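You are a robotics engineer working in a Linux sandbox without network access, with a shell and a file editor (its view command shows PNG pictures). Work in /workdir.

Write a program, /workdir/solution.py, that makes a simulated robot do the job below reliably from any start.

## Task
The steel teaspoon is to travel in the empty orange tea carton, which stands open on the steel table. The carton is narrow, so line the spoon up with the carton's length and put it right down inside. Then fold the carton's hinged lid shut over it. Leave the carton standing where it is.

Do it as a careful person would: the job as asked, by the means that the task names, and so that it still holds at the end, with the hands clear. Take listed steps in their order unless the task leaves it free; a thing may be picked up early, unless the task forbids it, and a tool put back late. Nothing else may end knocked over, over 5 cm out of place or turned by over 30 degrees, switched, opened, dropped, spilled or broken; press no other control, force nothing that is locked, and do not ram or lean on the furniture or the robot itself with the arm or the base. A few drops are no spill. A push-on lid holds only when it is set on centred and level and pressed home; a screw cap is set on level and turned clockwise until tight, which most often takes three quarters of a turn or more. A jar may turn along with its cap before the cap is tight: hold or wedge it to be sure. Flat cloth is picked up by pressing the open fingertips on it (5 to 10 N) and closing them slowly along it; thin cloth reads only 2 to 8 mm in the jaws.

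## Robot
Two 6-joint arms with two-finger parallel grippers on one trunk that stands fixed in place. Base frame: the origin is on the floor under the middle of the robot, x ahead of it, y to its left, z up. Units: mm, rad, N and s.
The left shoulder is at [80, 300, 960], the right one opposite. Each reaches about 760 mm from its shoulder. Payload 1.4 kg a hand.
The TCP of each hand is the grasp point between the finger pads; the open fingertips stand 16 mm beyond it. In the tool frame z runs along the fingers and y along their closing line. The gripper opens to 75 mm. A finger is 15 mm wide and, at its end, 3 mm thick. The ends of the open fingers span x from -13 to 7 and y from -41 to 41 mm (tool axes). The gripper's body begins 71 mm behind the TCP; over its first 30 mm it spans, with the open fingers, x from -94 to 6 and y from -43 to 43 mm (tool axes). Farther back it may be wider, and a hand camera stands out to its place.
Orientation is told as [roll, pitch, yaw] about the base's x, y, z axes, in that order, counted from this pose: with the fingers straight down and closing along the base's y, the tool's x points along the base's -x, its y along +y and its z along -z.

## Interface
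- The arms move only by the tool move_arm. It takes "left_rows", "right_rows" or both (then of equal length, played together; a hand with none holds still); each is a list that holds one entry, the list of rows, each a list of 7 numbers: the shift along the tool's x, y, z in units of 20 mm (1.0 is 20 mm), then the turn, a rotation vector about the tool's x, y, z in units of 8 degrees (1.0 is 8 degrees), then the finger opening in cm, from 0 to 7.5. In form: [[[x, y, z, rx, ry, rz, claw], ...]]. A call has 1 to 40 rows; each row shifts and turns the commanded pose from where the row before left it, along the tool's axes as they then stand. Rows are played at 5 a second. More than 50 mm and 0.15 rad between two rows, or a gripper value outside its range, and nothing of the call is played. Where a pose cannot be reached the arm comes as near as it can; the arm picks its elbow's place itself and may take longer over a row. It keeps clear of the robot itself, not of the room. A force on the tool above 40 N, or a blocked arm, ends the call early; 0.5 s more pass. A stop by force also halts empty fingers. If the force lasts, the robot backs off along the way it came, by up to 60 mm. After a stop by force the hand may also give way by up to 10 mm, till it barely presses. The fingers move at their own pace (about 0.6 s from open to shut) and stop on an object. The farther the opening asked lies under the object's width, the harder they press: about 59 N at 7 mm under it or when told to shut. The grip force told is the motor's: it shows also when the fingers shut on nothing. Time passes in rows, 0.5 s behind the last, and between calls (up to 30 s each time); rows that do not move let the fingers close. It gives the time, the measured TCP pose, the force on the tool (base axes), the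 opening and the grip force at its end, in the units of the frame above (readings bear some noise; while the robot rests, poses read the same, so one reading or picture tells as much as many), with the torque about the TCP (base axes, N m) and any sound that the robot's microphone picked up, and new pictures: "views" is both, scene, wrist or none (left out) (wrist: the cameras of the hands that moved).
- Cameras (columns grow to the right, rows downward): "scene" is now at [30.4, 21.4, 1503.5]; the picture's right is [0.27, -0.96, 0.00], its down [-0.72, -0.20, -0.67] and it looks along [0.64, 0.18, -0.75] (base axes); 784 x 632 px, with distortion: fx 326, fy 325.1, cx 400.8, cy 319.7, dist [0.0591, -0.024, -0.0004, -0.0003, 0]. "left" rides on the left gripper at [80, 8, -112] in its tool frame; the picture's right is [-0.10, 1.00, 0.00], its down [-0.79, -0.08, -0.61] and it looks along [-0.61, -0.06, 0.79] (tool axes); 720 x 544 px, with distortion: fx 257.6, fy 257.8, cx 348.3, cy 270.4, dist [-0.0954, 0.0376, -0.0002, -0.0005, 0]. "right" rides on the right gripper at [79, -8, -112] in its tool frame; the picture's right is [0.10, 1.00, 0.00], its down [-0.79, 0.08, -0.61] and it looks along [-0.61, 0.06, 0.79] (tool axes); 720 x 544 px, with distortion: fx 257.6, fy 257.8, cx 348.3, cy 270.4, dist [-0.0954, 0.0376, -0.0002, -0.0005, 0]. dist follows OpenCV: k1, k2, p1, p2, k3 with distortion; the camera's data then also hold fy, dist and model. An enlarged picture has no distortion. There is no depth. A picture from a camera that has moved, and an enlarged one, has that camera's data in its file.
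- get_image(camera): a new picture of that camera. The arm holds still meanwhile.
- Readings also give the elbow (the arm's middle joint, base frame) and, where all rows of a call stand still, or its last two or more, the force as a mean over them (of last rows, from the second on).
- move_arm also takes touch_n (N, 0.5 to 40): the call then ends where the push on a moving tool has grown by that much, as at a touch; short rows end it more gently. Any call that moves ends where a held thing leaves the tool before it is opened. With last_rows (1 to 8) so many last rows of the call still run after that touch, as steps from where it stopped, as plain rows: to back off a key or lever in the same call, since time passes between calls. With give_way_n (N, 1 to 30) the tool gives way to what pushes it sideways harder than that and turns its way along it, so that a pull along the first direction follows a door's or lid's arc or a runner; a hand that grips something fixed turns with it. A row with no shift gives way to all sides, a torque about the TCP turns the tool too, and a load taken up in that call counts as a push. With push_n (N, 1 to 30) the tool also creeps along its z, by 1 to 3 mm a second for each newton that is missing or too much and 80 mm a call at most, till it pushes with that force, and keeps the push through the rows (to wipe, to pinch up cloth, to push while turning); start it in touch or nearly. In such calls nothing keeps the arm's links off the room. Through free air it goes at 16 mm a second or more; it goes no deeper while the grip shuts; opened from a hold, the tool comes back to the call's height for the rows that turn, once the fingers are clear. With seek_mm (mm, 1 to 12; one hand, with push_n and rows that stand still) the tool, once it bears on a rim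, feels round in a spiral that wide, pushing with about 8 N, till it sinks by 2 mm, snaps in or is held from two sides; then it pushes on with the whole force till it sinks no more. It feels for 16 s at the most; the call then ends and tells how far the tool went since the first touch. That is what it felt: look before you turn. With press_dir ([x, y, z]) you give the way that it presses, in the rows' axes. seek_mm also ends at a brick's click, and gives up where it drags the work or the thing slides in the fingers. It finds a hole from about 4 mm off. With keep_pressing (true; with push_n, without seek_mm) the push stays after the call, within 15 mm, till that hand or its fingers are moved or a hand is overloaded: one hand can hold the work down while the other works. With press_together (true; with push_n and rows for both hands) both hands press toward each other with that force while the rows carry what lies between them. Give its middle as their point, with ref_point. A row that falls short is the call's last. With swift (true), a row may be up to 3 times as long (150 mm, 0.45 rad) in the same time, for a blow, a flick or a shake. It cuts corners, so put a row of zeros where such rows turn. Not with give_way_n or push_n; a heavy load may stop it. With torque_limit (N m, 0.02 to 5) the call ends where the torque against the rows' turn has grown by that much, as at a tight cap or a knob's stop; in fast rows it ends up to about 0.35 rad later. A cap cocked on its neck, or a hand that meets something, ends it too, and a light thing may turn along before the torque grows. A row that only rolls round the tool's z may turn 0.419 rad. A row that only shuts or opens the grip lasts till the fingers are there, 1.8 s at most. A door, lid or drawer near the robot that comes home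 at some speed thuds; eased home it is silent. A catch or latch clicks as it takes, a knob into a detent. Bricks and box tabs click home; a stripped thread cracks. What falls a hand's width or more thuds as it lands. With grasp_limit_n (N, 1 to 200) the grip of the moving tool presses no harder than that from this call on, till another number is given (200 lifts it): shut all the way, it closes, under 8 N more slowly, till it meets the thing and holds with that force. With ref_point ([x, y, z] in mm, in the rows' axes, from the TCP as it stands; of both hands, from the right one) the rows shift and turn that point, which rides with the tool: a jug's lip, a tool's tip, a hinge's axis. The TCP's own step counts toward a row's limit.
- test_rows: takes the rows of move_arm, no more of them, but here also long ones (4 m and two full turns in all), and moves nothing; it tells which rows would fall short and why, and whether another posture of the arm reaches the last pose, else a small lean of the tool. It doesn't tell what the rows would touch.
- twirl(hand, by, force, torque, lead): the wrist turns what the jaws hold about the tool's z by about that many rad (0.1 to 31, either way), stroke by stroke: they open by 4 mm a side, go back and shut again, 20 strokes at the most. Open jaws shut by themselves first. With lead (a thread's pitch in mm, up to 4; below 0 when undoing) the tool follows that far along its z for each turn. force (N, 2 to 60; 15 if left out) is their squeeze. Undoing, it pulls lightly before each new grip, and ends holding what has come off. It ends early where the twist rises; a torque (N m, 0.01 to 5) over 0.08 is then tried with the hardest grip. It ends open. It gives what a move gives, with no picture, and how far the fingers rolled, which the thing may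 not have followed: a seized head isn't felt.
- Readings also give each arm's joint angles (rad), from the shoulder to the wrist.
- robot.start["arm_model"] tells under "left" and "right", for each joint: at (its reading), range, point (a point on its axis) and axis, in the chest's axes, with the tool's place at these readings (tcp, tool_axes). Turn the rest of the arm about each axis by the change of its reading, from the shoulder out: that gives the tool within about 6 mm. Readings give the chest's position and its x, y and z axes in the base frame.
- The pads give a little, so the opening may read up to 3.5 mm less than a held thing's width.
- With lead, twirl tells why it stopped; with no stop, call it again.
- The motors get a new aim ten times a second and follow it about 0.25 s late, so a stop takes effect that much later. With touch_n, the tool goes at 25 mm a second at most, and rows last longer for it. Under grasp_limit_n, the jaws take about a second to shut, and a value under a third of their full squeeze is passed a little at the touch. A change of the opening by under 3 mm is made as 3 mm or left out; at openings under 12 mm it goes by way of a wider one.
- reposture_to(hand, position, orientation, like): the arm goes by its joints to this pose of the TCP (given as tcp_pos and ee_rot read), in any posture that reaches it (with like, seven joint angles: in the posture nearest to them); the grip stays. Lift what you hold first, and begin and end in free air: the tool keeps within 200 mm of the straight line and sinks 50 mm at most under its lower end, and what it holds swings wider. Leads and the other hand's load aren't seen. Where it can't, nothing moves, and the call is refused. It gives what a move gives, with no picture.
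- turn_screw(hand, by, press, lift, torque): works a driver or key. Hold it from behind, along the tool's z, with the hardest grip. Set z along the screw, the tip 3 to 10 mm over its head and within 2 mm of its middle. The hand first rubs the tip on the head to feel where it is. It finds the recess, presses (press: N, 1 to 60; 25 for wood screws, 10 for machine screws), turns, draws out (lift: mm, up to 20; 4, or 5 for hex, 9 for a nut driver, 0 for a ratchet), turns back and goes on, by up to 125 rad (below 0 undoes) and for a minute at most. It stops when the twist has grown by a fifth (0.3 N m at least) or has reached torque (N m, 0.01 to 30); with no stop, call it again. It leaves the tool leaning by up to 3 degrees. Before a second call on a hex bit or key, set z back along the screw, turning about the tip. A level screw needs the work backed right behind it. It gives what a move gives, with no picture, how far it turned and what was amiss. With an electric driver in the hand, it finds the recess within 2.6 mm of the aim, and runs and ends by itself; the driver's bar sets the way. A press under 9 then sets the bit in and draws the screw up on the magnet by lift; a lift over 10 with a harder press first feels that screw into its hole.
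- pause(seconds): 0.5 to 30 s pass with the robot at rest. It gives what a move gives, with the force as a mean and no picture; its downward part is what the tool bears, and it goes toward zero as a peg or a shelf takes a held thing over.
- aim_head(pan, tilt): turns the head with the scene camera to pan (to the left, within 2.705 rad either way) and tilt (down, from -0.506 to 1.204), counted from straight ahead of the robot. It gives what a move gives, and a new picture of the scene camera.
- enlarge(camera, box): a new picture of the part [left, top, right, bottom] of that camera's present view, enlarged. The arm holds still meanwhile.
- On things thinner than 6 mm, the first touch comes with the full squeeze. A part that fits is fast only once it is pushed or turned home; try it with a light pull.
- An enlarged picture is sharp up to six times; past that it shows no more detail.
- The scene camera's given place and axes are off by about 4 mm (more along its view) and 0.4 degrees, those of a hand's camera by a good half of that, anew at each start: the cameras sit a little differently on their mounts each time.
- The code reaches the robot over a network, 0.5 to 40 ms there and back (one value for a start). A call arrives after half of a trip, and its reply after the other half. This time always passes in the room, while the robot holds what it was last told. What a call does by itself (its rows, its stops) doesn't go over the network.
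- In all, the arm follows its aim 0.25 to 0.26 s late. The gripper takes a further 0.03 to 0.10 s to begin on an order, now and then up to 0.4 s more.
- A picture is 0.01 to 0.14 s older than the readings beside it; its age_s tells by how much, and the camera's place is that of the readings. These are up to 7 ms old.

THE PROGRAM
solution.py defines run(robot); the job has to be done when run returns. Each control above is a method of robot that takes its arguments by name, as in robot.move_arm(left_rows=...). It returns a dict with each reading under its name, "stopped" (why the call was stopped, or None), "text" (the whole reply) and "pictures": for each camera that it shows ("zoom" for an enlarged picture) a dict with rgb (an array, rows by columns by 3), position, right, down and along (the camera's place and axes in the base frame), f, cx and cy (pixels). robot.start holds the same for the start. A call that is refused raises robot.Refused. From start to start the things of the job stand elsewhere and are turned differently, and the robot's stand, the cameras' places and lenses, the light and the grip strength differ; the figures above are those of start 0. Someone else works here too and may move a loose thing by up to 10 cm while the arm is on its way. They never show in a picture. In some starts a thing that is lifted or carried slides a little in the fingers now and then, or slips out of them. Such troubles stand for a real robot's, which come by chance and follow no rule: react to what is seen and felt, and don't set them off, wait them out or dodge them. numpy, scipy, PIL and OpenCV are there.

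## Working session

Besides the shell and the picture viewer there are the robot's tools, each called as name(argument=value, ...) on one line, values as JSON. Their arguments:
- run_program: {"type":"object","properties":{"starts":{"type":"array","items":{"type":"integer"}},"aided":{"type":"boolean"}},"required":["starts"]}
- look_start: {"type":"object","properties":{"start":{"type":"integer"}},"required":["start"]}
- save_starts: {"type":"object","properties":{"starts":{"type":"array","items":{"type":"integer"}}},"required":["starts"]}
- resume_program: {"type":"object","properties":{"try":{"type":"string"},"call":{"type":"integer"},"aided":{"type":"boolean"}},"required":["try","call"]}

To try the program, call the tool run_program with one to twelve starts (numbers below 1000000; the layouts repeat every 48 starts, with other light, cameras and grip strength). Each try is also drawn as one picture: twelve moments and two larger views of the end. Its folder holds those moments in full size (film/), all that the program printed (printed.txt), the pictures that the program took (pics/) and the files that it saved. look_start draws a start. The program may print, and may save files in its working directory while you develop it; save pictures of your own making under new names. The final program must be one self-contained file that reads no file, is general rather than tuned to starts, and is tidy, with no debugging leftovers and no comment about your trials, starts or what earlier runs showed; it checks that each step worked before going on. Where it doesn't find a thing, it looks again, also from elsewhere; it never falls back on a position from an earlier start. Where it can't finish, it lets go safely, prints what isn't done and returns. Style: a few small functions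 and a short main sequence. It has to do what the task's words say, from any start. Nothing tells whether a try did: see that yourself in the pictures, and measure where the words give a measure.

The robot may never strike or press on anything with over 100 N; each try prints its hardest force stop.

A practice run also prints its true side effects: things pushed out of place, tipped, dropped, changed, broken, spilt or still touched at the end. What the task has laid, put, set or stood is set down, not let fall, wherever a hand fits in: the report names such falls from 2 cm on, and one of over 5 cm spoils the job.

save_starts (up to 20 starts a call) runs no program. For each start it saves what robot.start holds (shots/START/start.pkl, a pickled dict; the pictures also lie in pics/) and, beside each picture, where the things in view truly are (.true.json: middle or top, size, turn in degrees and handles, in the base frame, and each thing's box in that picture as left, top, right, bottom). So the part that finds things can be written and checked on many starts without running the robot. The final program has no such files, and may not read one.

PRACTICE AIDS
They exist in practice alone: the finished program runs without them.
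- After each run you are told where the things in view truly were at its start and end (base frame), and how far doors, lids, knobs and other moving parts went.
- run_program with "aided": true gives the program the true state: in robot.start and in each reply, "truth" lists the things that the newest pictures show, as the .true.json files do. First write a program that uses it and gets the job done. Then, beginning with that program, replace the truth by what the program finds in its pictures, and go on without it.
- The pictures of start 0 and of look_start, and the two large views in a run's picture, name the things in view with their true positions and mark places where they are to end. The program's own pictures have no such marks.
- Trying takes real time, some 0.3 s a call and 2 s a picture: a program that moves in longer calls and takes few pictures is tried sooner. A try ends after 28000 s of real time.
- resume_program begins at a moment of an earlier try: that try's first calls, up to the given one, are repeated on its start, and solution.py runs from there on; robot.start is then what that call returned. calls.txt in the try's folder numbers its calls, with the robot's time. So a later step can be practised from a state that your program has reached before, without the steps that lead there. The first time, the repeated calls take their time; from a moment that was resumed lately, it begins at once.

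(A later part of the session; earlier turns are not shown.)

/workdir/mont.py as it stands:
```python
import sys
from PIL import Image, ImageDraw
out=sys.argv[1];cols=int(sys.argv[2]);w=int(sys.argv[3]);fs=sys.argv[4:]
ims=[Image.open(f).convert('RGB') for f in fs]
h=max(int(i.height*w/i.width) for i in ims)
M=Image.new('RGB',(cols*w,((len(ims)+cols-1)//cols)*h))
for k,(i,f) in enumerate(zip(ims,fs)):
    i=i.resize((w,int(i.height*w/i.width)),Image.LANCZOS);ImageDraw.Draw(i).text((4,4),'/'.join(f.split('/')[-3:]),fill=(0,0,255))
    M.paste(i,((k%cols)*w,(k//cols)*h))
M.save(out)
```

```bash
cd /workdir && grep -B12 -A36 '\] FOLD' runs/034_start234/log.txt | cut -c1-150 | grep -v 'new orange'; echo; grep -A30 '\] FOLD' runs/034_start186/log.txt | cut -c1-150 | grep -v 'new orange' | head -24; grep 'fold l' runs/034_start186/log.txt
```

```text
[254]    mv r 3 [729.0, -16.0, 1105.0] miss [0.4, -0.1, 0.6] 0.3 F [7.0, 1.0, 0.0] w 15.6  
[255]    mv r 3 [728.0, -18.0, 1114.0] miss [0.2, 0.1, -0.9] 0.4 F [6.0, 1.0, -1.0] w 15.6  
[256]    mv r 3 [727.0, -20.0, 1127.0] miss [0.1, -0.3, 1.8] 0.3 F [-3.0, -1.0, -1.0] w 15.6  
[257]    mv r 3 [726.0, -22.0, 1136.0] miss [-0.5, -0.4, 0.2] 0.3 F [8.0, 1.0, -1.0] w 15.6  
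[258]    mv r 23 [334.0, -301.0, 1183.0] miss [2.9, 3.1, 2.5] 0.8 F [1.0, 1.0, 3.0] w 15.6  
[260] carton o48 q0.61 lid 105.0 [713.4, 45.8, 908.6] [0.1, -4.4, 4.6, 0.0, 0.0, 1.2]
[260] inside view 13
[261]    mv l 22 [679.0, 59.0, 1147.0] miss [2.5, 1.1, -1.6] 0.4 F [4.0, -1.0, 2.0] w 39.0  
[265]    mv l 22 [329.0, 292.0, 1182.0] miss [4.0, -1.3, 1.3] 1.0 F [2.0, -2.0, 1.0] w 39.0  
[265] spoon wrist o49 q0.79 [0.53, 0.46, 0.79, 0.7] [732.4, 46.0] err [-1.0, -1.7, 6.5] yaw 0.3 tilt est 10 true 13
[265] fold l 0 [0.0, 43.0, 116.0, -4.0, -73.0, 0.0, -0.0, -0.0]
[265] fold r 0 [-1.0, 43.0, 102.0, 14.0, 54.0, -1.0, -0.0, -0.0]
[265] FOLD l 0
[266]    mv l 7 [329.0, 293.0, 1182.0] miss [3.8, -0.5, 1.1] 0.5 F [0.0, -1.0, -1.0] w 0.0  
[267]    mv l 17 [641.0, 57.0, 1094.0] miss [-0.1, 0.5, 5.7] 0.4 F [-7.0, 3.0, -2.0] w 0.0  
[270] sight left o50 q0.93 0.84 tool off [-2.6, 0.7, -1.1, 0.2, -0.4, 0.2] carton [-3.9, 1.0, -1.0, 0.4, 0.2, -0.3]
[271]    mv l 7 [648.0, 56.0, 1055.0] miss [0.3, 2.2, 5.8] 0.6 F [-4.0, 3.0, 0.0] w 0.0  
[272]    mv l 2 [648.0, 55.0, 1054.0] miss [0.5, 0.8, 4.8] 0.6 F [-1.0, 1.0, 0.0] w 0.0  
[274]    mv l 4 [661.0, 52.0, 1053.0] miss [0.2, -1.5, 0.3] 0.3 F [-6.0, 2.0, -1.0] w 0.0  
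[275]    mv l 4 [671.0, 50.0, 1055.0] miss [-0.1, -2.7, -0.4] 0.2 F [-7.0, 2.0, -2.0] w 0.0  
[276]    mv l 4 [683.0, 51.0, 1056.0] miss [0.2, -1.1, 0.6] 0.2 F [-10.0, 2.0, -3.0] w 0.0  
[277]    mv l 4 [693.0, 51.0, 1053.0] miss [-0.2, -0.9, 0.3] 0.3 F [-8.0, 2.0, -2.0] w 0.0  
[278]    mv l 4 [702.0, 51.0, 1048.0] miss [0.3, -0.9, 0.5] 0.4 F [-9.0, 2.0, -2.0] w 0.0  
[279]    mv l 4 [710.0, 51.0, 1041.0] miss [0.7, 0.2, -0.0] 0.2 F [-8.0, 2.0, -2.0] w 0.0  
[280]    mv l 3 [715.0, 51.0, 1033.0] miss [-0.2, -0.1, 0.2] 0.1 F [1.0, -0.0, 1.0] w 0.0  
[281]    mv l 3 [717.0, 52.0, 1026.0] miss [-1.6, 1.1, 1.3] 0.4 F [-7.0, 3.0, 1.0] w 0.0  
[282]    mv l 5 [721.0, 50.0, 1019.0] miss [0.5, -1.0, 1.1] 0.4 F [-4.0, 1.0, 0.0] w 0.0  
[283]    mv l 2 [722.0, 51.0, 1018.0] miss [1.4, -0.1, 2.1] 0.7 F [2.0, 0.0, 2.0] w 0.0  
[284]    mv l 2 [721.0, 50.0, 1015.0] miss [1.0, -0.4, 2.0] 0.7 F [-3.0, 0.0, 0.0] w 0.0  
[285]    mv l 2 [721.0, 50.0, 1015.0] miss [0.8, -0.2, 4.6] 0.9 F [-2.0, 1.0, 1.0] w 0.0  
[286]    mv l 2 [721.0, 51.0, 1011.0] miss [0.7, 0.0, 4.3] 0.8 F [-9.0, 3.0, -2.0] w 0.0  
[287]    mv l 2 [722.0, 50.0, 1010.0] miss [0.6, -0.1, 6.2] 1.1 F [-5.0, 1.0, 0.0] w 0.0  
[288]    mv l 2 [722.0, 50.0, 1007.0] miss [1.3, -0.3, 5.6] 1.2 F [-8.0, 2.0, -0.0] w 0.0  
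[289]    mv l 2 [722.0, 50.0, 1006.0] miss [1.1, -0.4, 8.2] 1.4 F [1.0, -0.0, 3.0] w 0.0  
[290]    mv l 2 [723.0, 50.0, 1004.0] miss [1.1, -0.0, 8.5] 1.4 F [0.0, -0.0, 2.0] w 0.0  
[291]    mv l 2 [723.0, 50.0, 997.0] miss [1.1, 0.1, 5.3] 0.9 F [-7.0, 2.0, -0.0] w 0.0  
[292]    mv l 2 [723.0, 50.0, 997.0] miss [1.0, 0.1, 8.0] 1.1 F [-2.0, 0.0, 2.0] w 0.0  
[293]    mv l 2 [722.0, 50.0, 994.0] miss [0.7, -0.1, 7.4] 1.3 F [-0.0, 1.0, 3.0] w 0.0  
[293] ! the left hand met nothing where it should hav
[294]    mv l 7 [721.0, 51.0, 1024.0] miss [2.0, -0.1, -18.4] 1.3 F [5.0, -2.0, 0.0] w 0.0  
[295]    mv l 19 [331.0, 295.0, 1183.0] miss [4.8, -1.0, 0.9] 1.0 F [2.0, -2.0, 2.0] w 0.0  
[297] carton o51 q0.49 lid 0 [732.8, 42.2, 894.4] [-2.6, 55.1, -9.6, 0.0, 0.0, 1.7]
[298] carton o52 q0.40 lid 0 [861.6, 36.6, 897.4] [0.8, -73.7, -6.6, -0.0, -0.0, -179.1]
[301] carton o53 q0.44 lid 0 [739.4, 47.0, 897.1] [2.6, 48.9, -6.9, 0.0, 0.0, 0.7]
[302] carton o54 q0.50 lid 0 [870.8, 38.7, 901.7] [3.5, -82.8, -2.3, -0.0, -0.0, -179.4]
[305] carton o55 q0.56 lid 0 [727.3, 42.5, 899.2] [-2.7, 60.7, -4.8, 0.0, 0.0, 1.4]
[306] carton o56 q0.51 lid 0 [843.8, 37.5, 897.0] [0.4, -55.9, -7.0, 0.0, 0.0, 4.0]
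[309] carton o57 q0.47 lid 0 [739.3, 44.7, 893.9] [0.3, 48.8, -10.1, 0.0, 0.0, 0.8]

[111] FOLD l 0
[112]    mv l 7 [315.0, 299.0, 1176.0] miss [-1.9, 0.8, -2.6] 0.1 F [-1.0, 1.0, -3.0] w 0.0  
[113]    mv l 20 [628.0, 60.0, 1097.0] miss [0.2, 2.9, 8.4] 0.9 F [1.0, 0.0, 2.0] w 0.0  
[116] sight left o21 q0.92 0.92 tool off [0.3, 2.7, -0.9, 0.0, -0.1, 0.2] carton [-3.1, 0.1, 0.4, 0.1, 0.1, 0.1]
[117]    mv l 7 [634.0, 55.0, 1054.0] miss [-1.0, 1.5, 5.2] 0.6 F [-4.0, 2.0, -1.0] w 0.0  
[118]    mv l 2 [634.0, 55.0, 1050.0] miss [-0.6, 1.0, 1.1] 0.3 F [-5.0, 2.0, -2.0] w 0.0  
[120]    mv l 4 [647.0, 52.0, 1054.0] miss [-0.9, -1.3, 1.8] 0.4 F [-12.0, 4.0, -6.0] w 0.0  
[121]    mv l 4 [658.0, 50.0, 1056.0] miss [-0.8, -2.9, 0.8] 0.3 F [-6.0, 2.0, -2.0] w 0.0  
[122]    mv l 4 [671.0, 51.0, 1057.0] miss [1.1, -0.8, 2.0] 0.6 F [-9.0, 2.0, -2.0] w 0.0  
[123]    mv l 4 [680.0, 51.0, 1051.0] miss [-0.8, -0.3, -0.6] 0.6 F [-8.0, 2.0, -2.0] w 0.0  
[124]    mv l 3 [687.0, 51.0, 1048.0] miss [-1.2, -0.0, 0.2] 0.3 F [-7.0, 3.0, -3.0] w 0.0  
[125]    mv l 3 [696.0, 50.0, 1042.0] miss [0.2, -0.4, 0.7] 0.3 F [-9.0, 2.0, -3.0] w 0.0  
[126]    mv l 3 [702.0, 49.0, 1034.0] miss [0.4, -0.4, -0.1] 0.4 F [-4.0, 1.0, -1.0] w 0.0  
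[127]    mv l 3 [705.0, 50.0, 1024.0] miss [-0.4, 0.4, -1.2] 0.9 F [-7.0, 1.0, -2.0] w 0.0  
[128]    mv l 5 [709.0, 50.0, 1019.0] miss [1.7, 0.1, 0.1] 0.2 F [2.0, -2.0, 1.0] w 0.0  ['heard: thud']
[129]    mv l 2 [711.0, 49.0, 1019.0] miss [3.3, -0.5, 2.1] 0.8 F [4.0, -2.0, 3.0] w 0.0  
[130]    mv l 2 [713.0, 48.0, 1019.0] miss [5.4, -1.6, 4.6] 2.0 F [7.0, -3.0, 3.0] w 0.0  
[131]    mv l 2 [713.0, 48.0, 1018.0] miss [5.3, -1.5, 7.3] 2.8 F [6.0, -2.0, 2.0] w 0.0  
[132]    mv l 2 [712.0, 48.0, 1018.0] miss [3.4, -0.8, 10.0] 2.3 F [-10.0, 3.0, -1.0] w 0.0  
[133]    mv l 2 [712.0, 48.0, 1018.0] miss [3.4, -0.7, 13.2] 2.7 F [3.0, -2.0, 2.0] w 0.0  
[133] touch [2.2, 1.7, 1.4, 1.1, 1.3] tool axes [-2.8, -0.1, 3.4, 0.4, -1.6, -0.1]
[134]    mv l 8 [703.0, 51.0, 1039.0] miss [0.3, 0.2, -17.8] 1.4 F [-4.0, 1.0, -2.0] w 0.0  
[135]    mv l 19 [320.0, 297.0, 1181.0] miss [3.4, -1.7, 3.4] 0.6 F [1.0, -1.0, 3.0] w 0.0  
[137] carton o22 q0.78 lid 1.5 [704.6, 45.2, 904.8] [-3.1, 4.2, 0.8, 0.0, 0.0, 0.2]
[111] fold l 0 [0.0, 43.0, 112.0, -2.0, -13.0, 0.0, 0.0, 1.0]
```

```bash
cd /workdir && grep 'carton o' runs/034_start234/log.txt | head -12 | cut -c1-110; python mont.py view/a.png 4 440 runs/034_start234/o48_*.jpg runs/034_start234/o49_*.jpg runs/034_start234/o50_*.jpg runs/034_start234/o51_*.jpg; ls runs/034_start234/film
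```

```text
[4] carton o01 q0.61 lid 105.0 [709.8, 43.7, 911.8] [-1.2, -0.9, 7.8, 0.0, 0.0, 1.0]
[32] carton o08 q0.61 lid 105.0 [713.3, 44.6, 908.6] [-0.1, -4.3, 4.6, 0.0, 0.0, 1.0]
[42] carton o12 q0.61 lid 105.0 [713.6, 44.6, 908.4] [-0.1, -4.6, 4.4, 0.0, 0.0, 1.0]
[63] carton o16 q0.63 lid 105.0 [713.4, 44.6, 908.6] [-0.1, -4.4, 4.6, 0.0, 0.0, 1.0]
[84] carton o20 q0.63 lid 105.0 [713.6, 44.6, 908.5] [-0.1, -4.6, 4.5, 0.0, 0.0, 1.0]
[104] carton o24 q0.62 lid 105.0 [713.5, 44.6, 908.5] [-0.1, -4.5, 4.5, 0.0, 0.0, 1.0]
[134] carton o28 q0.63 lid 105.0 [713.5, 44.6, 908.5] [-0.1, -4.5, 4.5, 0.0, 0.0, 1.0]
[155] carton o32 q0.63 lid 105.0 [713.5, 44.6, 908.5] [-0.1, -4.5, 4.5, 0.0, 0.0, 1.0]
[180] carton o37 q0.63 lid 105.0 [713.7, 44.7, 908.4] [-0.0, -4.7, 4.4, 0.0, 0.0, 1.0]
[200] carton o41 q0.60 lid 105.0 [713.5, 44.6, 908.5] [-0.1, -4.5, 4.5, 0.0, 0.0, 1.0]
[260] carton o48 q0.61 lid 105.0 [713.4, 45.8, 908.6] [0.1, -4.4, 4.6, 0.0, 0.0, 1.2]
[297] carton o51 q0.49 lid 0 [732.8, 42.2, 894.4] [-2.6, 55.1, -9.6, 0.0, 0.0, 1.7]
00_0s.png
01_193s.png
02_393s.png
03_488s.png
04_501s.png
05_515s.png
06_528s.png
07_535s.png
08_544s.png
09_551s.png
10_560s.png
11_565s.png
```

View /workdir/view/a.png

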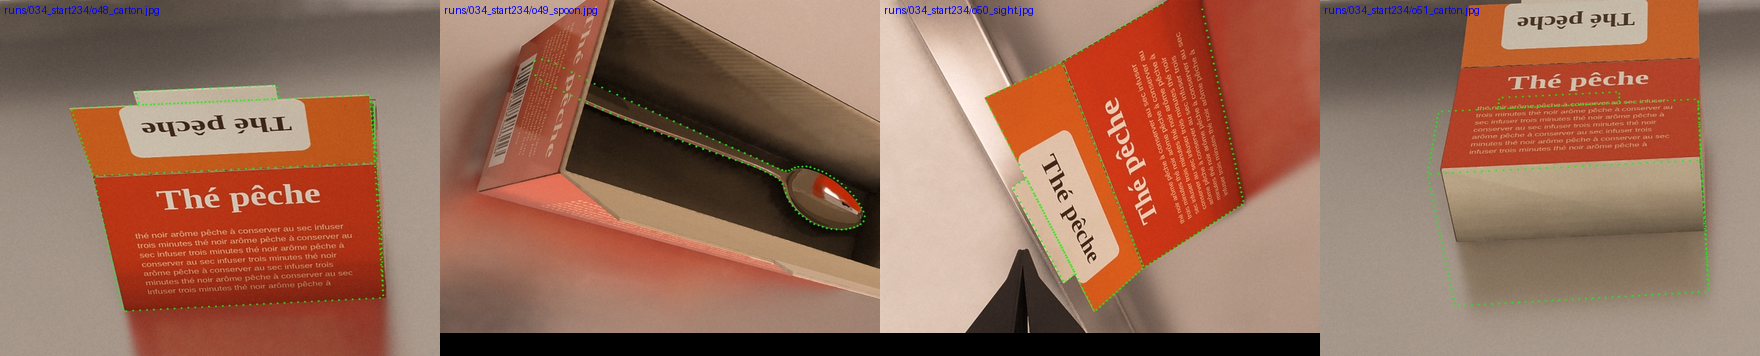

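```bash
cd /workdir && ls && wc -l src/*.py && cat src/a_geo.py
```

```text
build.py
cal.pkl
dev
err.pkl
mont.py
pics
runs
s0.txt
s1.txt
search0.py
shots
solution.py
src
start0
summ.py
t.py
t2.py
view
  226 src/a_geo.py
  270 src/b_vis.py
  116 src/c_arm.py
  319 src/d_plan.py
  381 src/e_task.py
   73 src/z_dev.py
 1385 total
"""Put the teaspoon down inside the open tea carton and fold the carton's lid shut.

Lengths are in mm and angles in degrees. A pose is a 4 x 4 matrix, or a stack of them.
The carton's frame lies in the middle of its bottom, x along its length, the hinge at +y.
The spoon's frame lies under its middle, x toward the bowl.
"""
from collections import namedtuple
from contextlib import suppress
from itertools import product

import cv2
import numpy as np
from numpy.linalg import inv, norm
from scipy.optimize import least_squares
from scipy.spatial.transform import Rotation

TABLE = 904.0                       # height of the table top
RIM, FLOOR = 100.0, 4.0             # the carton's rim and inner floor, above the table
LID_OPEN = 105.0
PARKED = np.array([0, -14, 74, 80, 0, 0.0])
WIDE, NARROW, LOOSE, SHUT = 40.0, 22.0, 16.0, 0.0       # finger openings
HOVER = 65.0
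FLAT_END = -20.0                    # behind this place along the spoon, its handle lies low and flat
LEANS = np.array([0, -7, 7, -14, 14])
RANDOM = np.random.default_rng(0)

# Where along the spoon the fingers shut; the hand's tilt along the spoon, which way it faces, its tilt across, its yaw.
Grip = namedtuple('Grip', 'along pitch facing lean skew', defaults=(0, 0))


class Setback(Exception):
    """A step did not work out."""


class Slip(Setback):
    """The spoon has slipped in the fingers, or out of them."""


# ---------------------------------------------------------------- poses and searching

def cos(angle):
    return np.cos(np.radians(angle))


def sin(angle):
    return np.sin(np.radians(angle))


def atan(y, x):
    return np.degrees(np.arctan2(y, x))


def over(value):
    return np.maximum(value, 0)


def pose(axes=np.eye(3), place=(0, 0, 0)):
    T = np.zeros(np.broadcast_shapes(np.shape(axes)[:-2], np.shape(place)[:-1]) + (4, 4))
    T[..., :3, :3], T[..., :3, 3], T[..., 3, 3] = axes, place, 1
    return T


def shift(x=0, y=0, z=0):
    return pose(place=np.stack(np.broadcast_arrays(x, y, z), -1))


def turn(axis, angle):
    i, j = {'x': (1, 2), 'y': (2, 0), 'z': (0, 1)}[axis]
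    T, c, s = shift(np.zeros(np.shape(angle))), cos(angle), sin(angle)
    T[..., i, i], T[..., i, j], T[..., j, i], T[..., j, j] = c, -s, s, c
    return T


def twist(v):
    """The pose of a shift and a rotation vector."""
    return pose(Rotation.from_rotvec(v[..., 3:6], degrees=True).as_matrix(), v[..., :3])


def step(A, B):
    """The shift and the rotation vector from pose A to pose B, in A's axes."""
    T = inv(A) @ B
    return np.concatenate([T[..., :3, 3], Rotation.from_matrix(T[..., :3, :3]).as_rotvec(degrees=True)], -1)


def on_table(x, y, yaw):
    return shift(x, y, TABLE) @ turn('z', yaw)


def levelled(T):
    return on_table(T[0, 3], T[1, 3], atan(T[1, 0], T[0, 0]))


def apply(T, points):
    return points @ np.swapaxes(T[..., :3, :3], -1, -2) + T[..., None, :3, 3]


def apart(A, B):
    """How far the ends of a thing move from pose A to pose B."""
    ends = np.array([[70.0, 0, 0], [-70, 0, 0]])
    return norm(apply(A, ends) - apply(B, ends), axis=-1).max(-1)


def trace(corners, spacing):
    """Points along a line through these corners, and the line's direction at each."""
    points, ways = [], []
    for a, b in zip(np.array(corners[:-1], float), np.array(corners[1:], float)):
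        n = max(1, round(norm(b - a) / spacing))
        points += [a + (b - a) * (k + 0.5) / n for k in range(n)]
        ways += [(b - a) / norm(b - a)] * n
    return np.array(points), np.array(ways)


def evolve(cost, low, high, first=800, rounds=25, size=120):
    """Differential evolution: the best parameters within the bounds, and their cost."""
    X = RANDOM.uniform(low, high, (first, len(low)))
    C = cost(X)
    for _ in range(rounds):
        best = np.argsort(C)[:30]
        X, C = X[best], C[best]
        a, b, c = RANDOM.integers(0, [[12], [30], [30]], (3, size))
        new = np.clip(X[a] + RANDOM.uniform(0.2, 1, (size, 1)) * (X[b] - X[c]), low, high)
        X, C = np.vstack([X, new]), np.r_[C, cost(new)]
    return X[C.argmin()], C.min()


# ---------------------------------------------------------------- shapes

SPOON_X = np.array([-70, -68.5, -65, -50, -30, -10, 10, 20, 24, 28, 34, 43, 52, 60, 66, 69, 70])
SPOON_Y = np.array([0, 3.2, 4.6, 4.5, 4.1, 3.1, 2.1, 2.4, 4, 9, 12.8, 14.6, 13.7, 10.7, 6.3, 3, 0])


def spoon_height(x):
    return np.interp(x, [-70, -50, -30, -10, 10, 20, 28, 45, 70], [2, 1.3, 3.3, 7.2, 12, 12, 9.5, 8, 9.5])


SPOON_SIDE = np.stack([SPOON_X, SPOON_Y, spoon_height(SPOON_X)], 1)
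SPOON_OUTLINE = trace(np.vstack([SPOON_SIDE, SPOON_SIDE[-2::-1] * [1, -1, 1]]), 2.5)
SPOON_POINTS = np.vstack([trace(SPOON_SIDE[[0, 4, 6, 9]] * [1, 0, 1], 7)[0], SPOON_SIDE[[0, -1]],
                          SPOON_SIDE[9:15], SPOON_SIDE[9:15] * [1, -1, 1], [[45, 0, 0], [58, 0, 3]]])
RESTS = (0, 18), (180, 6), (155, 4), (205, 4)       # the rolls that the spoon can rest at, and how far they vary


def resting(roll):
    """The spoon's pose in the level frame under its handle, when it lies with this roll."""
    size = abs((roll + 180) % 360 - 180)
    height, pitch = (np.interp(size, [20, 155, 180], values) for values in ([7, 5, 8], [0, -3, 3.7]))
    return shift(0, -5 * sin(roll), height) @ turn('y', pitch) @ turn('x', roll) @ shift(z=-7)


def carton_faces(lid):
    """Four walls, the lid and its tab: a corner and two sides, whose cross product points outward."""
    corner, (x, y, z) = np.array([-75, -29, 0.0]), np.diag([150, 58, RIM])
    hinge, up = corner + y + z + [0, 0, 0.5], np.array([0, -cos(lid), sin(lid)])
    return np.array([[corner, x, z], [corner + y, z, x], [corner, z, y], [corner + x, y, z],
                     [hinge, 58 * up, x], [hinge + 58 * up + [46, 0, 0], 11 * up, [70, 0, 0]]])


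def carton_points(lid):
    """Points along the carton's rim, its upright edges and the outline of its lid."""
    *_, (hinge, up, x), (root, tab, wide) = carton_faces(lid)
    ends = [(-75, 29), (-75, -29), (75, -29), (75, 29)]
    return np.vstack([trace([(*end, RIM) for end in ends + ends[:1]], 6)[0],
                      trace([hinge, hinge + up, root + tab, root + tab + wide, hinge + up + x, hinge + x], 8)[0],
                      [(*end, z) for end in ends for z in range(20, 101, 16)], [hinge + up, hinge + up + x]])


def carton_distance(points, lid):
    """From points in the carton's frame to its walls and lid."""
    x, y, z = np.moveaxis(points, -1, 0)
    dx, dy = abs(x) - 74, abs(y) - 28
    ring = np.hypot(over(dx), over(dy)) + over(-np.maximum(dx, dy))
    along, off = (29 - y) * cos(lid) + (z - RIM) * sin(lid), (y - 29) * sin(lid) + (z - RIM) * cos(lid)
    return np.minimum(np.hypot(ring, over(z - RIM)), np.sqrt(over(dx)**2 + over(abs(along - 30) - 30)**2 + off**2)) - 1


def hand_distance(points, opening):
    """From points in the tool's frame to the fingers, the gripper's body and the wrist."""
    x, y, z, most = points[..., 0], abs(points[..., 1]), points[..., 2], np.maximum
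    back = most(np.minimum(0.95 * z - 19, 2.2 * z + 25), -94)
    outer = opening / 2 + np.minimum(most(5.4 - 0.18 * z, 2 - 0.42 * z), 24)
    finger = most(most(abs(z + 28) - 44, most(x - 6, 0.7 * (back - x))), most(opening / 2 - y, 0.93 * (y - outer)))
    body = most(most(abs(x + 44) - 50, y - 43), abs(z + 78) - 15)
    wrist = most(np.hypot(x + 44, y) - np.where(z > -145, 31, 45), abs(z + 190) - 100)
    return np.minimum(np.minimum(finger, body), wrist)


def hand_balls(opening):
    """Balls (x, y, z, radius) at the corners of the hand, the four at the fingertips first."""
    w = opening / 2
    half = [(6, w + 2.5, 16, 0), (-4, w + 2.5, 16, 0), (6, w + 4.5, 4, 0), (-16, w + 4.5, 4, 0),
            (6, w + 7.5, -13, 0), (-31, w + 7.5, -13, 0), (6, w + 24, -51, 0), (-94, w + 24, -51, 0),
            (6, 43, -71, 0), (-94, 43, -71, 0), (-94, 43, -90, 0), (85, 8, -121, 21), (50, 8, -121, 12),
            (15, 8, -121, 12), (-44, 0, -166, 48), (-44, 0, -210, 45)]
    return np.array([(x, side * y, z, r) for x, y, z, r in half for side in (1, -1)])


SHUT_FINGERS = np.vstack([np.linspace(*hand_balls(SHUT)[[k, k + 8], :3], 16) for k in range(4)])


# ---------------------------------------------------------------- kinematics

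UPPER_ARM, FOREARM, FOREARM_SET = 264.0, np.hypot(245, 60), atan(60, 245)


def links(shoulder, q):
    """Poses of the elbow, the wrist and the tool for joint angles q."""
    yaw, lift, bend, pitch, side, roll = np.moveaxis(q, -1, 0)
    elbow = shift(*shoulder) @ turn('z', yaw) @ shift(20) @ turn('y', lift) @ shift(z=UPPER_ARM)
    wrist = elbow @ turn('y', bend) @ shift(-60, 0, 245)
    tool = wrist @ turn('y', pitch) @ shift(z=74.1) @ turn('x', side) @ turn('z', roll) @ shift(44, 0, 166.2)
    return elbow, wrist, tool


def joint_angles(shoulder, T, least_bend=FOREARM_SET):
    """Joint angles for a tool pose; out of reach, the elbow's angle runs under the least bend."""
    centre = (T @ [-44, 0, -166.2, 1])[..., :3] - shoulder
    yaw = atan(centre[..., 1], centre[..., 0])
    z = (turn('z', -yaw) @ T)[..., :3, 2]
    down, side = 180 - atan(z[..., 0], -z[..., 2]), atan(-z[..., 1], np.hypot(z[..., 0], z[..., 2]))
    x = (turn('x', -side) @ turn('y', -down) @ turn('z', -yaw) @ T)[..., :3, 0]
    out, up = norm(centre[..., :2], axis=-1) - 20 - 74.1 * sin(down), centre[..., 2] - 74.1 * cos(down)
    c, most = (out**2 + up**2 - UPPER_ARM**2 - FOREARM**2) / (2 * UPPER_ARM * FOREARM), cos(least_bend - FOREARM_SET)
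    bend = np.degrees(np.arccos(np.clip(c, -1, most)))
    lift = atan(out, up) - atan(FOREARM * sin(bend), UPPER_ARM + FOREARM * cos(bend))
    bend = bend + FOREARM_SET
    return np.stack([yaw, lift, bend - 150 * over(c - most), down - lift - bend, side, atan(x[..., 1], x[..., 0])], -1)
```

```bash
cd /workdir && cat src/c_arm.py
```

```text
# ---------------------------------------------------------------- the robot

class Head:
    """The scene camera."""

    def __init__(self, robot):
        self.robot = robot

    def look(self, pan=None):
        if pan is not None:
            self.robot.aim_head(pan=pan, tilt=0.85)
        return self.robot.get_image(camera='scene')['pictures']['scene']

    def enlarge(self, box):
        return self.robot.enlarge(camera='scene', box=box)['pictures']['zoom']


class Arm:
    """One arm with its camera. It learns from sights of the carton where its hand truly is."""

    def __init__(self, robot, side):
        self.robot, self.side, self.sign = robot, side, 1 if side == 'left' else -1
        self.shoulder = np.array([60, 300 * self.sign, 960.0])
        self.low = np.array([-22.5 * self.sign - 38, -25, 27, -83, -68, -112])
        self.high = np.array([-22.5 * self.sign + 38, 85, 160, 83, 68, 112])
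        self.error, self.sights = np.zeros(9), []       # offsets of the six joints and of the shoulder
        self.lag, self.held = np.zeros(6), None         # what the soft joints trail by; the spoon in the tool's frame
        self.read(robot.start)
        self.aim, self.opening = self.reading, self.width
        pic = robot.start['pictures'][side]
        self.unskew = inv(fit_fingers(pic, self.reading, self.width))
        self.mount = self.unskew @ inv(self.reading) @ camera(pic)

    def read(self, reply):
        axes = Rotation.from_euler('xyz', reply[self.side + '_ee_rot']).as_matrix() @ np.diag([-1, 1, -1])
        self.reading = pose(axes, reply[self.side + '_tcp_pos'])
        self.q, self.width = joint_angles(self.shoulder, self.reading), reply[self.side + '_grip_width']

    def links(self, q, error=None):
        error = self.error if error is None else error
        return links(self.shoulder + error[6:], q + error[:6])

    def tool(self, q=None):
        return self.links(self.q if q is None else q)[2]

    def joints(self, T):
        return joint_angles(self.shoulder + self.error[6:], T, self.low[2] + self.error[2]) - self.error[:6]

    def raised(self, q, height):
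        """The joint angles with the hand this much higher, lifted from the shoulder."""
        reach = norm(self.tool(q)[..., :2, 3] - self.shoulder[:2], axis=-1) - 20
        return q - np.degrees(height / reach)[..., None] * np.eye(6)[1]

    def within(self, q):
        return np.clip(q, self.low - [2, 2, 0, 2, 2, 2], self.high + 2)

    def strain(self, q):
        """By how many degrees these joint angles pass the limits."""
        return (over(self.low - q) + over(q - self.high)).sum(-1)

    def learn(self, true_tool):
        """Take in one more sight of the tool's true pose; sights from postures like this one count more."""
        self.sights.append((self.q, true_tool))
        angles, tools = map(np.array, zip(*self.sights))
        doubt = np.outer(1 + 1.5 * np.tanh(norm(angles - self.q, axis=1) / 30), [0.8, 0.8, 0.8, 0.2, 0.2, 0.2])
        self.error = least_squares(lambda e: np.r_[(step(self.links(angles, e)[2], tools) / doubt).ravel(),
                                                   e[:6] / 2.5, e[6:] / 10], self.error, loss='soft_l1', f_scale=2).x

    def corrected(self, pic):
        eye = self.tool() @ self.unskew @ inv(self.reading) @ camera(pic)
        return dict(pic, right=eye[:3, 0], down=eye[:3, 1], along=eye[:3, 2], position=eye[:3, 3],
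                    tool=self.tool(), opening=self.width)

    def look(self):
        self.read(self.robot.pause(seconds=0.5))
        return self.corrected(self.robot.get_image(camera=self.side)['pictures'][self.side])

    def enlarge(self, box):
        return self.corrected(self.robot.enlarge(camera=self.side, box=box)['pictures']['zoom'])

    def send(self, rows):
        rows = [[*map(float, row), self.opening / 10] for row in rows]
        reply = self.robot.move_arm(**{self.side + '_rows': [rows]}, grasp_limit_n=12)
        self.read(reply)
        note_move(self, rows, reply)  # dev
        if reply['stopped']:
            self.aim, self.lag = self.reading, np.zeros(6)
            if 'left the tool' in reply['stopped']:
                raise Slip('the spoon slipped')
            raise Setback(f"the {self.side} arm was {reply['stopped']}")

    def move(self, path, pace=30.0):
        """Go through these joint angles, by up to pace millimetres a row."""
        corners = [joint_angles(self.shoulder, self.aim)] + [self.within(q) + self.lag for q in path]
        poses = [self.aim]
        for a, b in zip(corners, corners[1:]):
            fine = links(self.shoulder, np.linspace(a, b, 21))[2]
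            rows = step(fine[:-1], fine[1:])
            size = max(norm(rows[:, :3], axis=1).max(), 4.5 * norm(rows[:, 3:], axis=1).max()) * 20
            poses += list(links(self.shoulder, np.linspace(a, b, int(size / pace) + 2)[1:])[2])
        for k in range(0, len(poses) - 1, 39):
            part = np.array(poses[k:k + 40])
            self.aim = part[-1]
            self.send([*step(part[:-1], part[1:]) / [20, 20, 20, 8, 8, 8], np.zeros(6)])

    def feed(self, path, pace=8.0):
        """Go through these joint angles one by one, each time making up for what the soft joints fell short."""
        for q in path:
            self.move([q], pace)
            self.lag = np.clip(self.lag + 0.6 * (self.within(q) - self.q), -2.5, 2.5)

    def grip(self, opening):
        self.opening = opening
        self.send(np.zeros((7 if opening == SHUT else 3, 6)))
```

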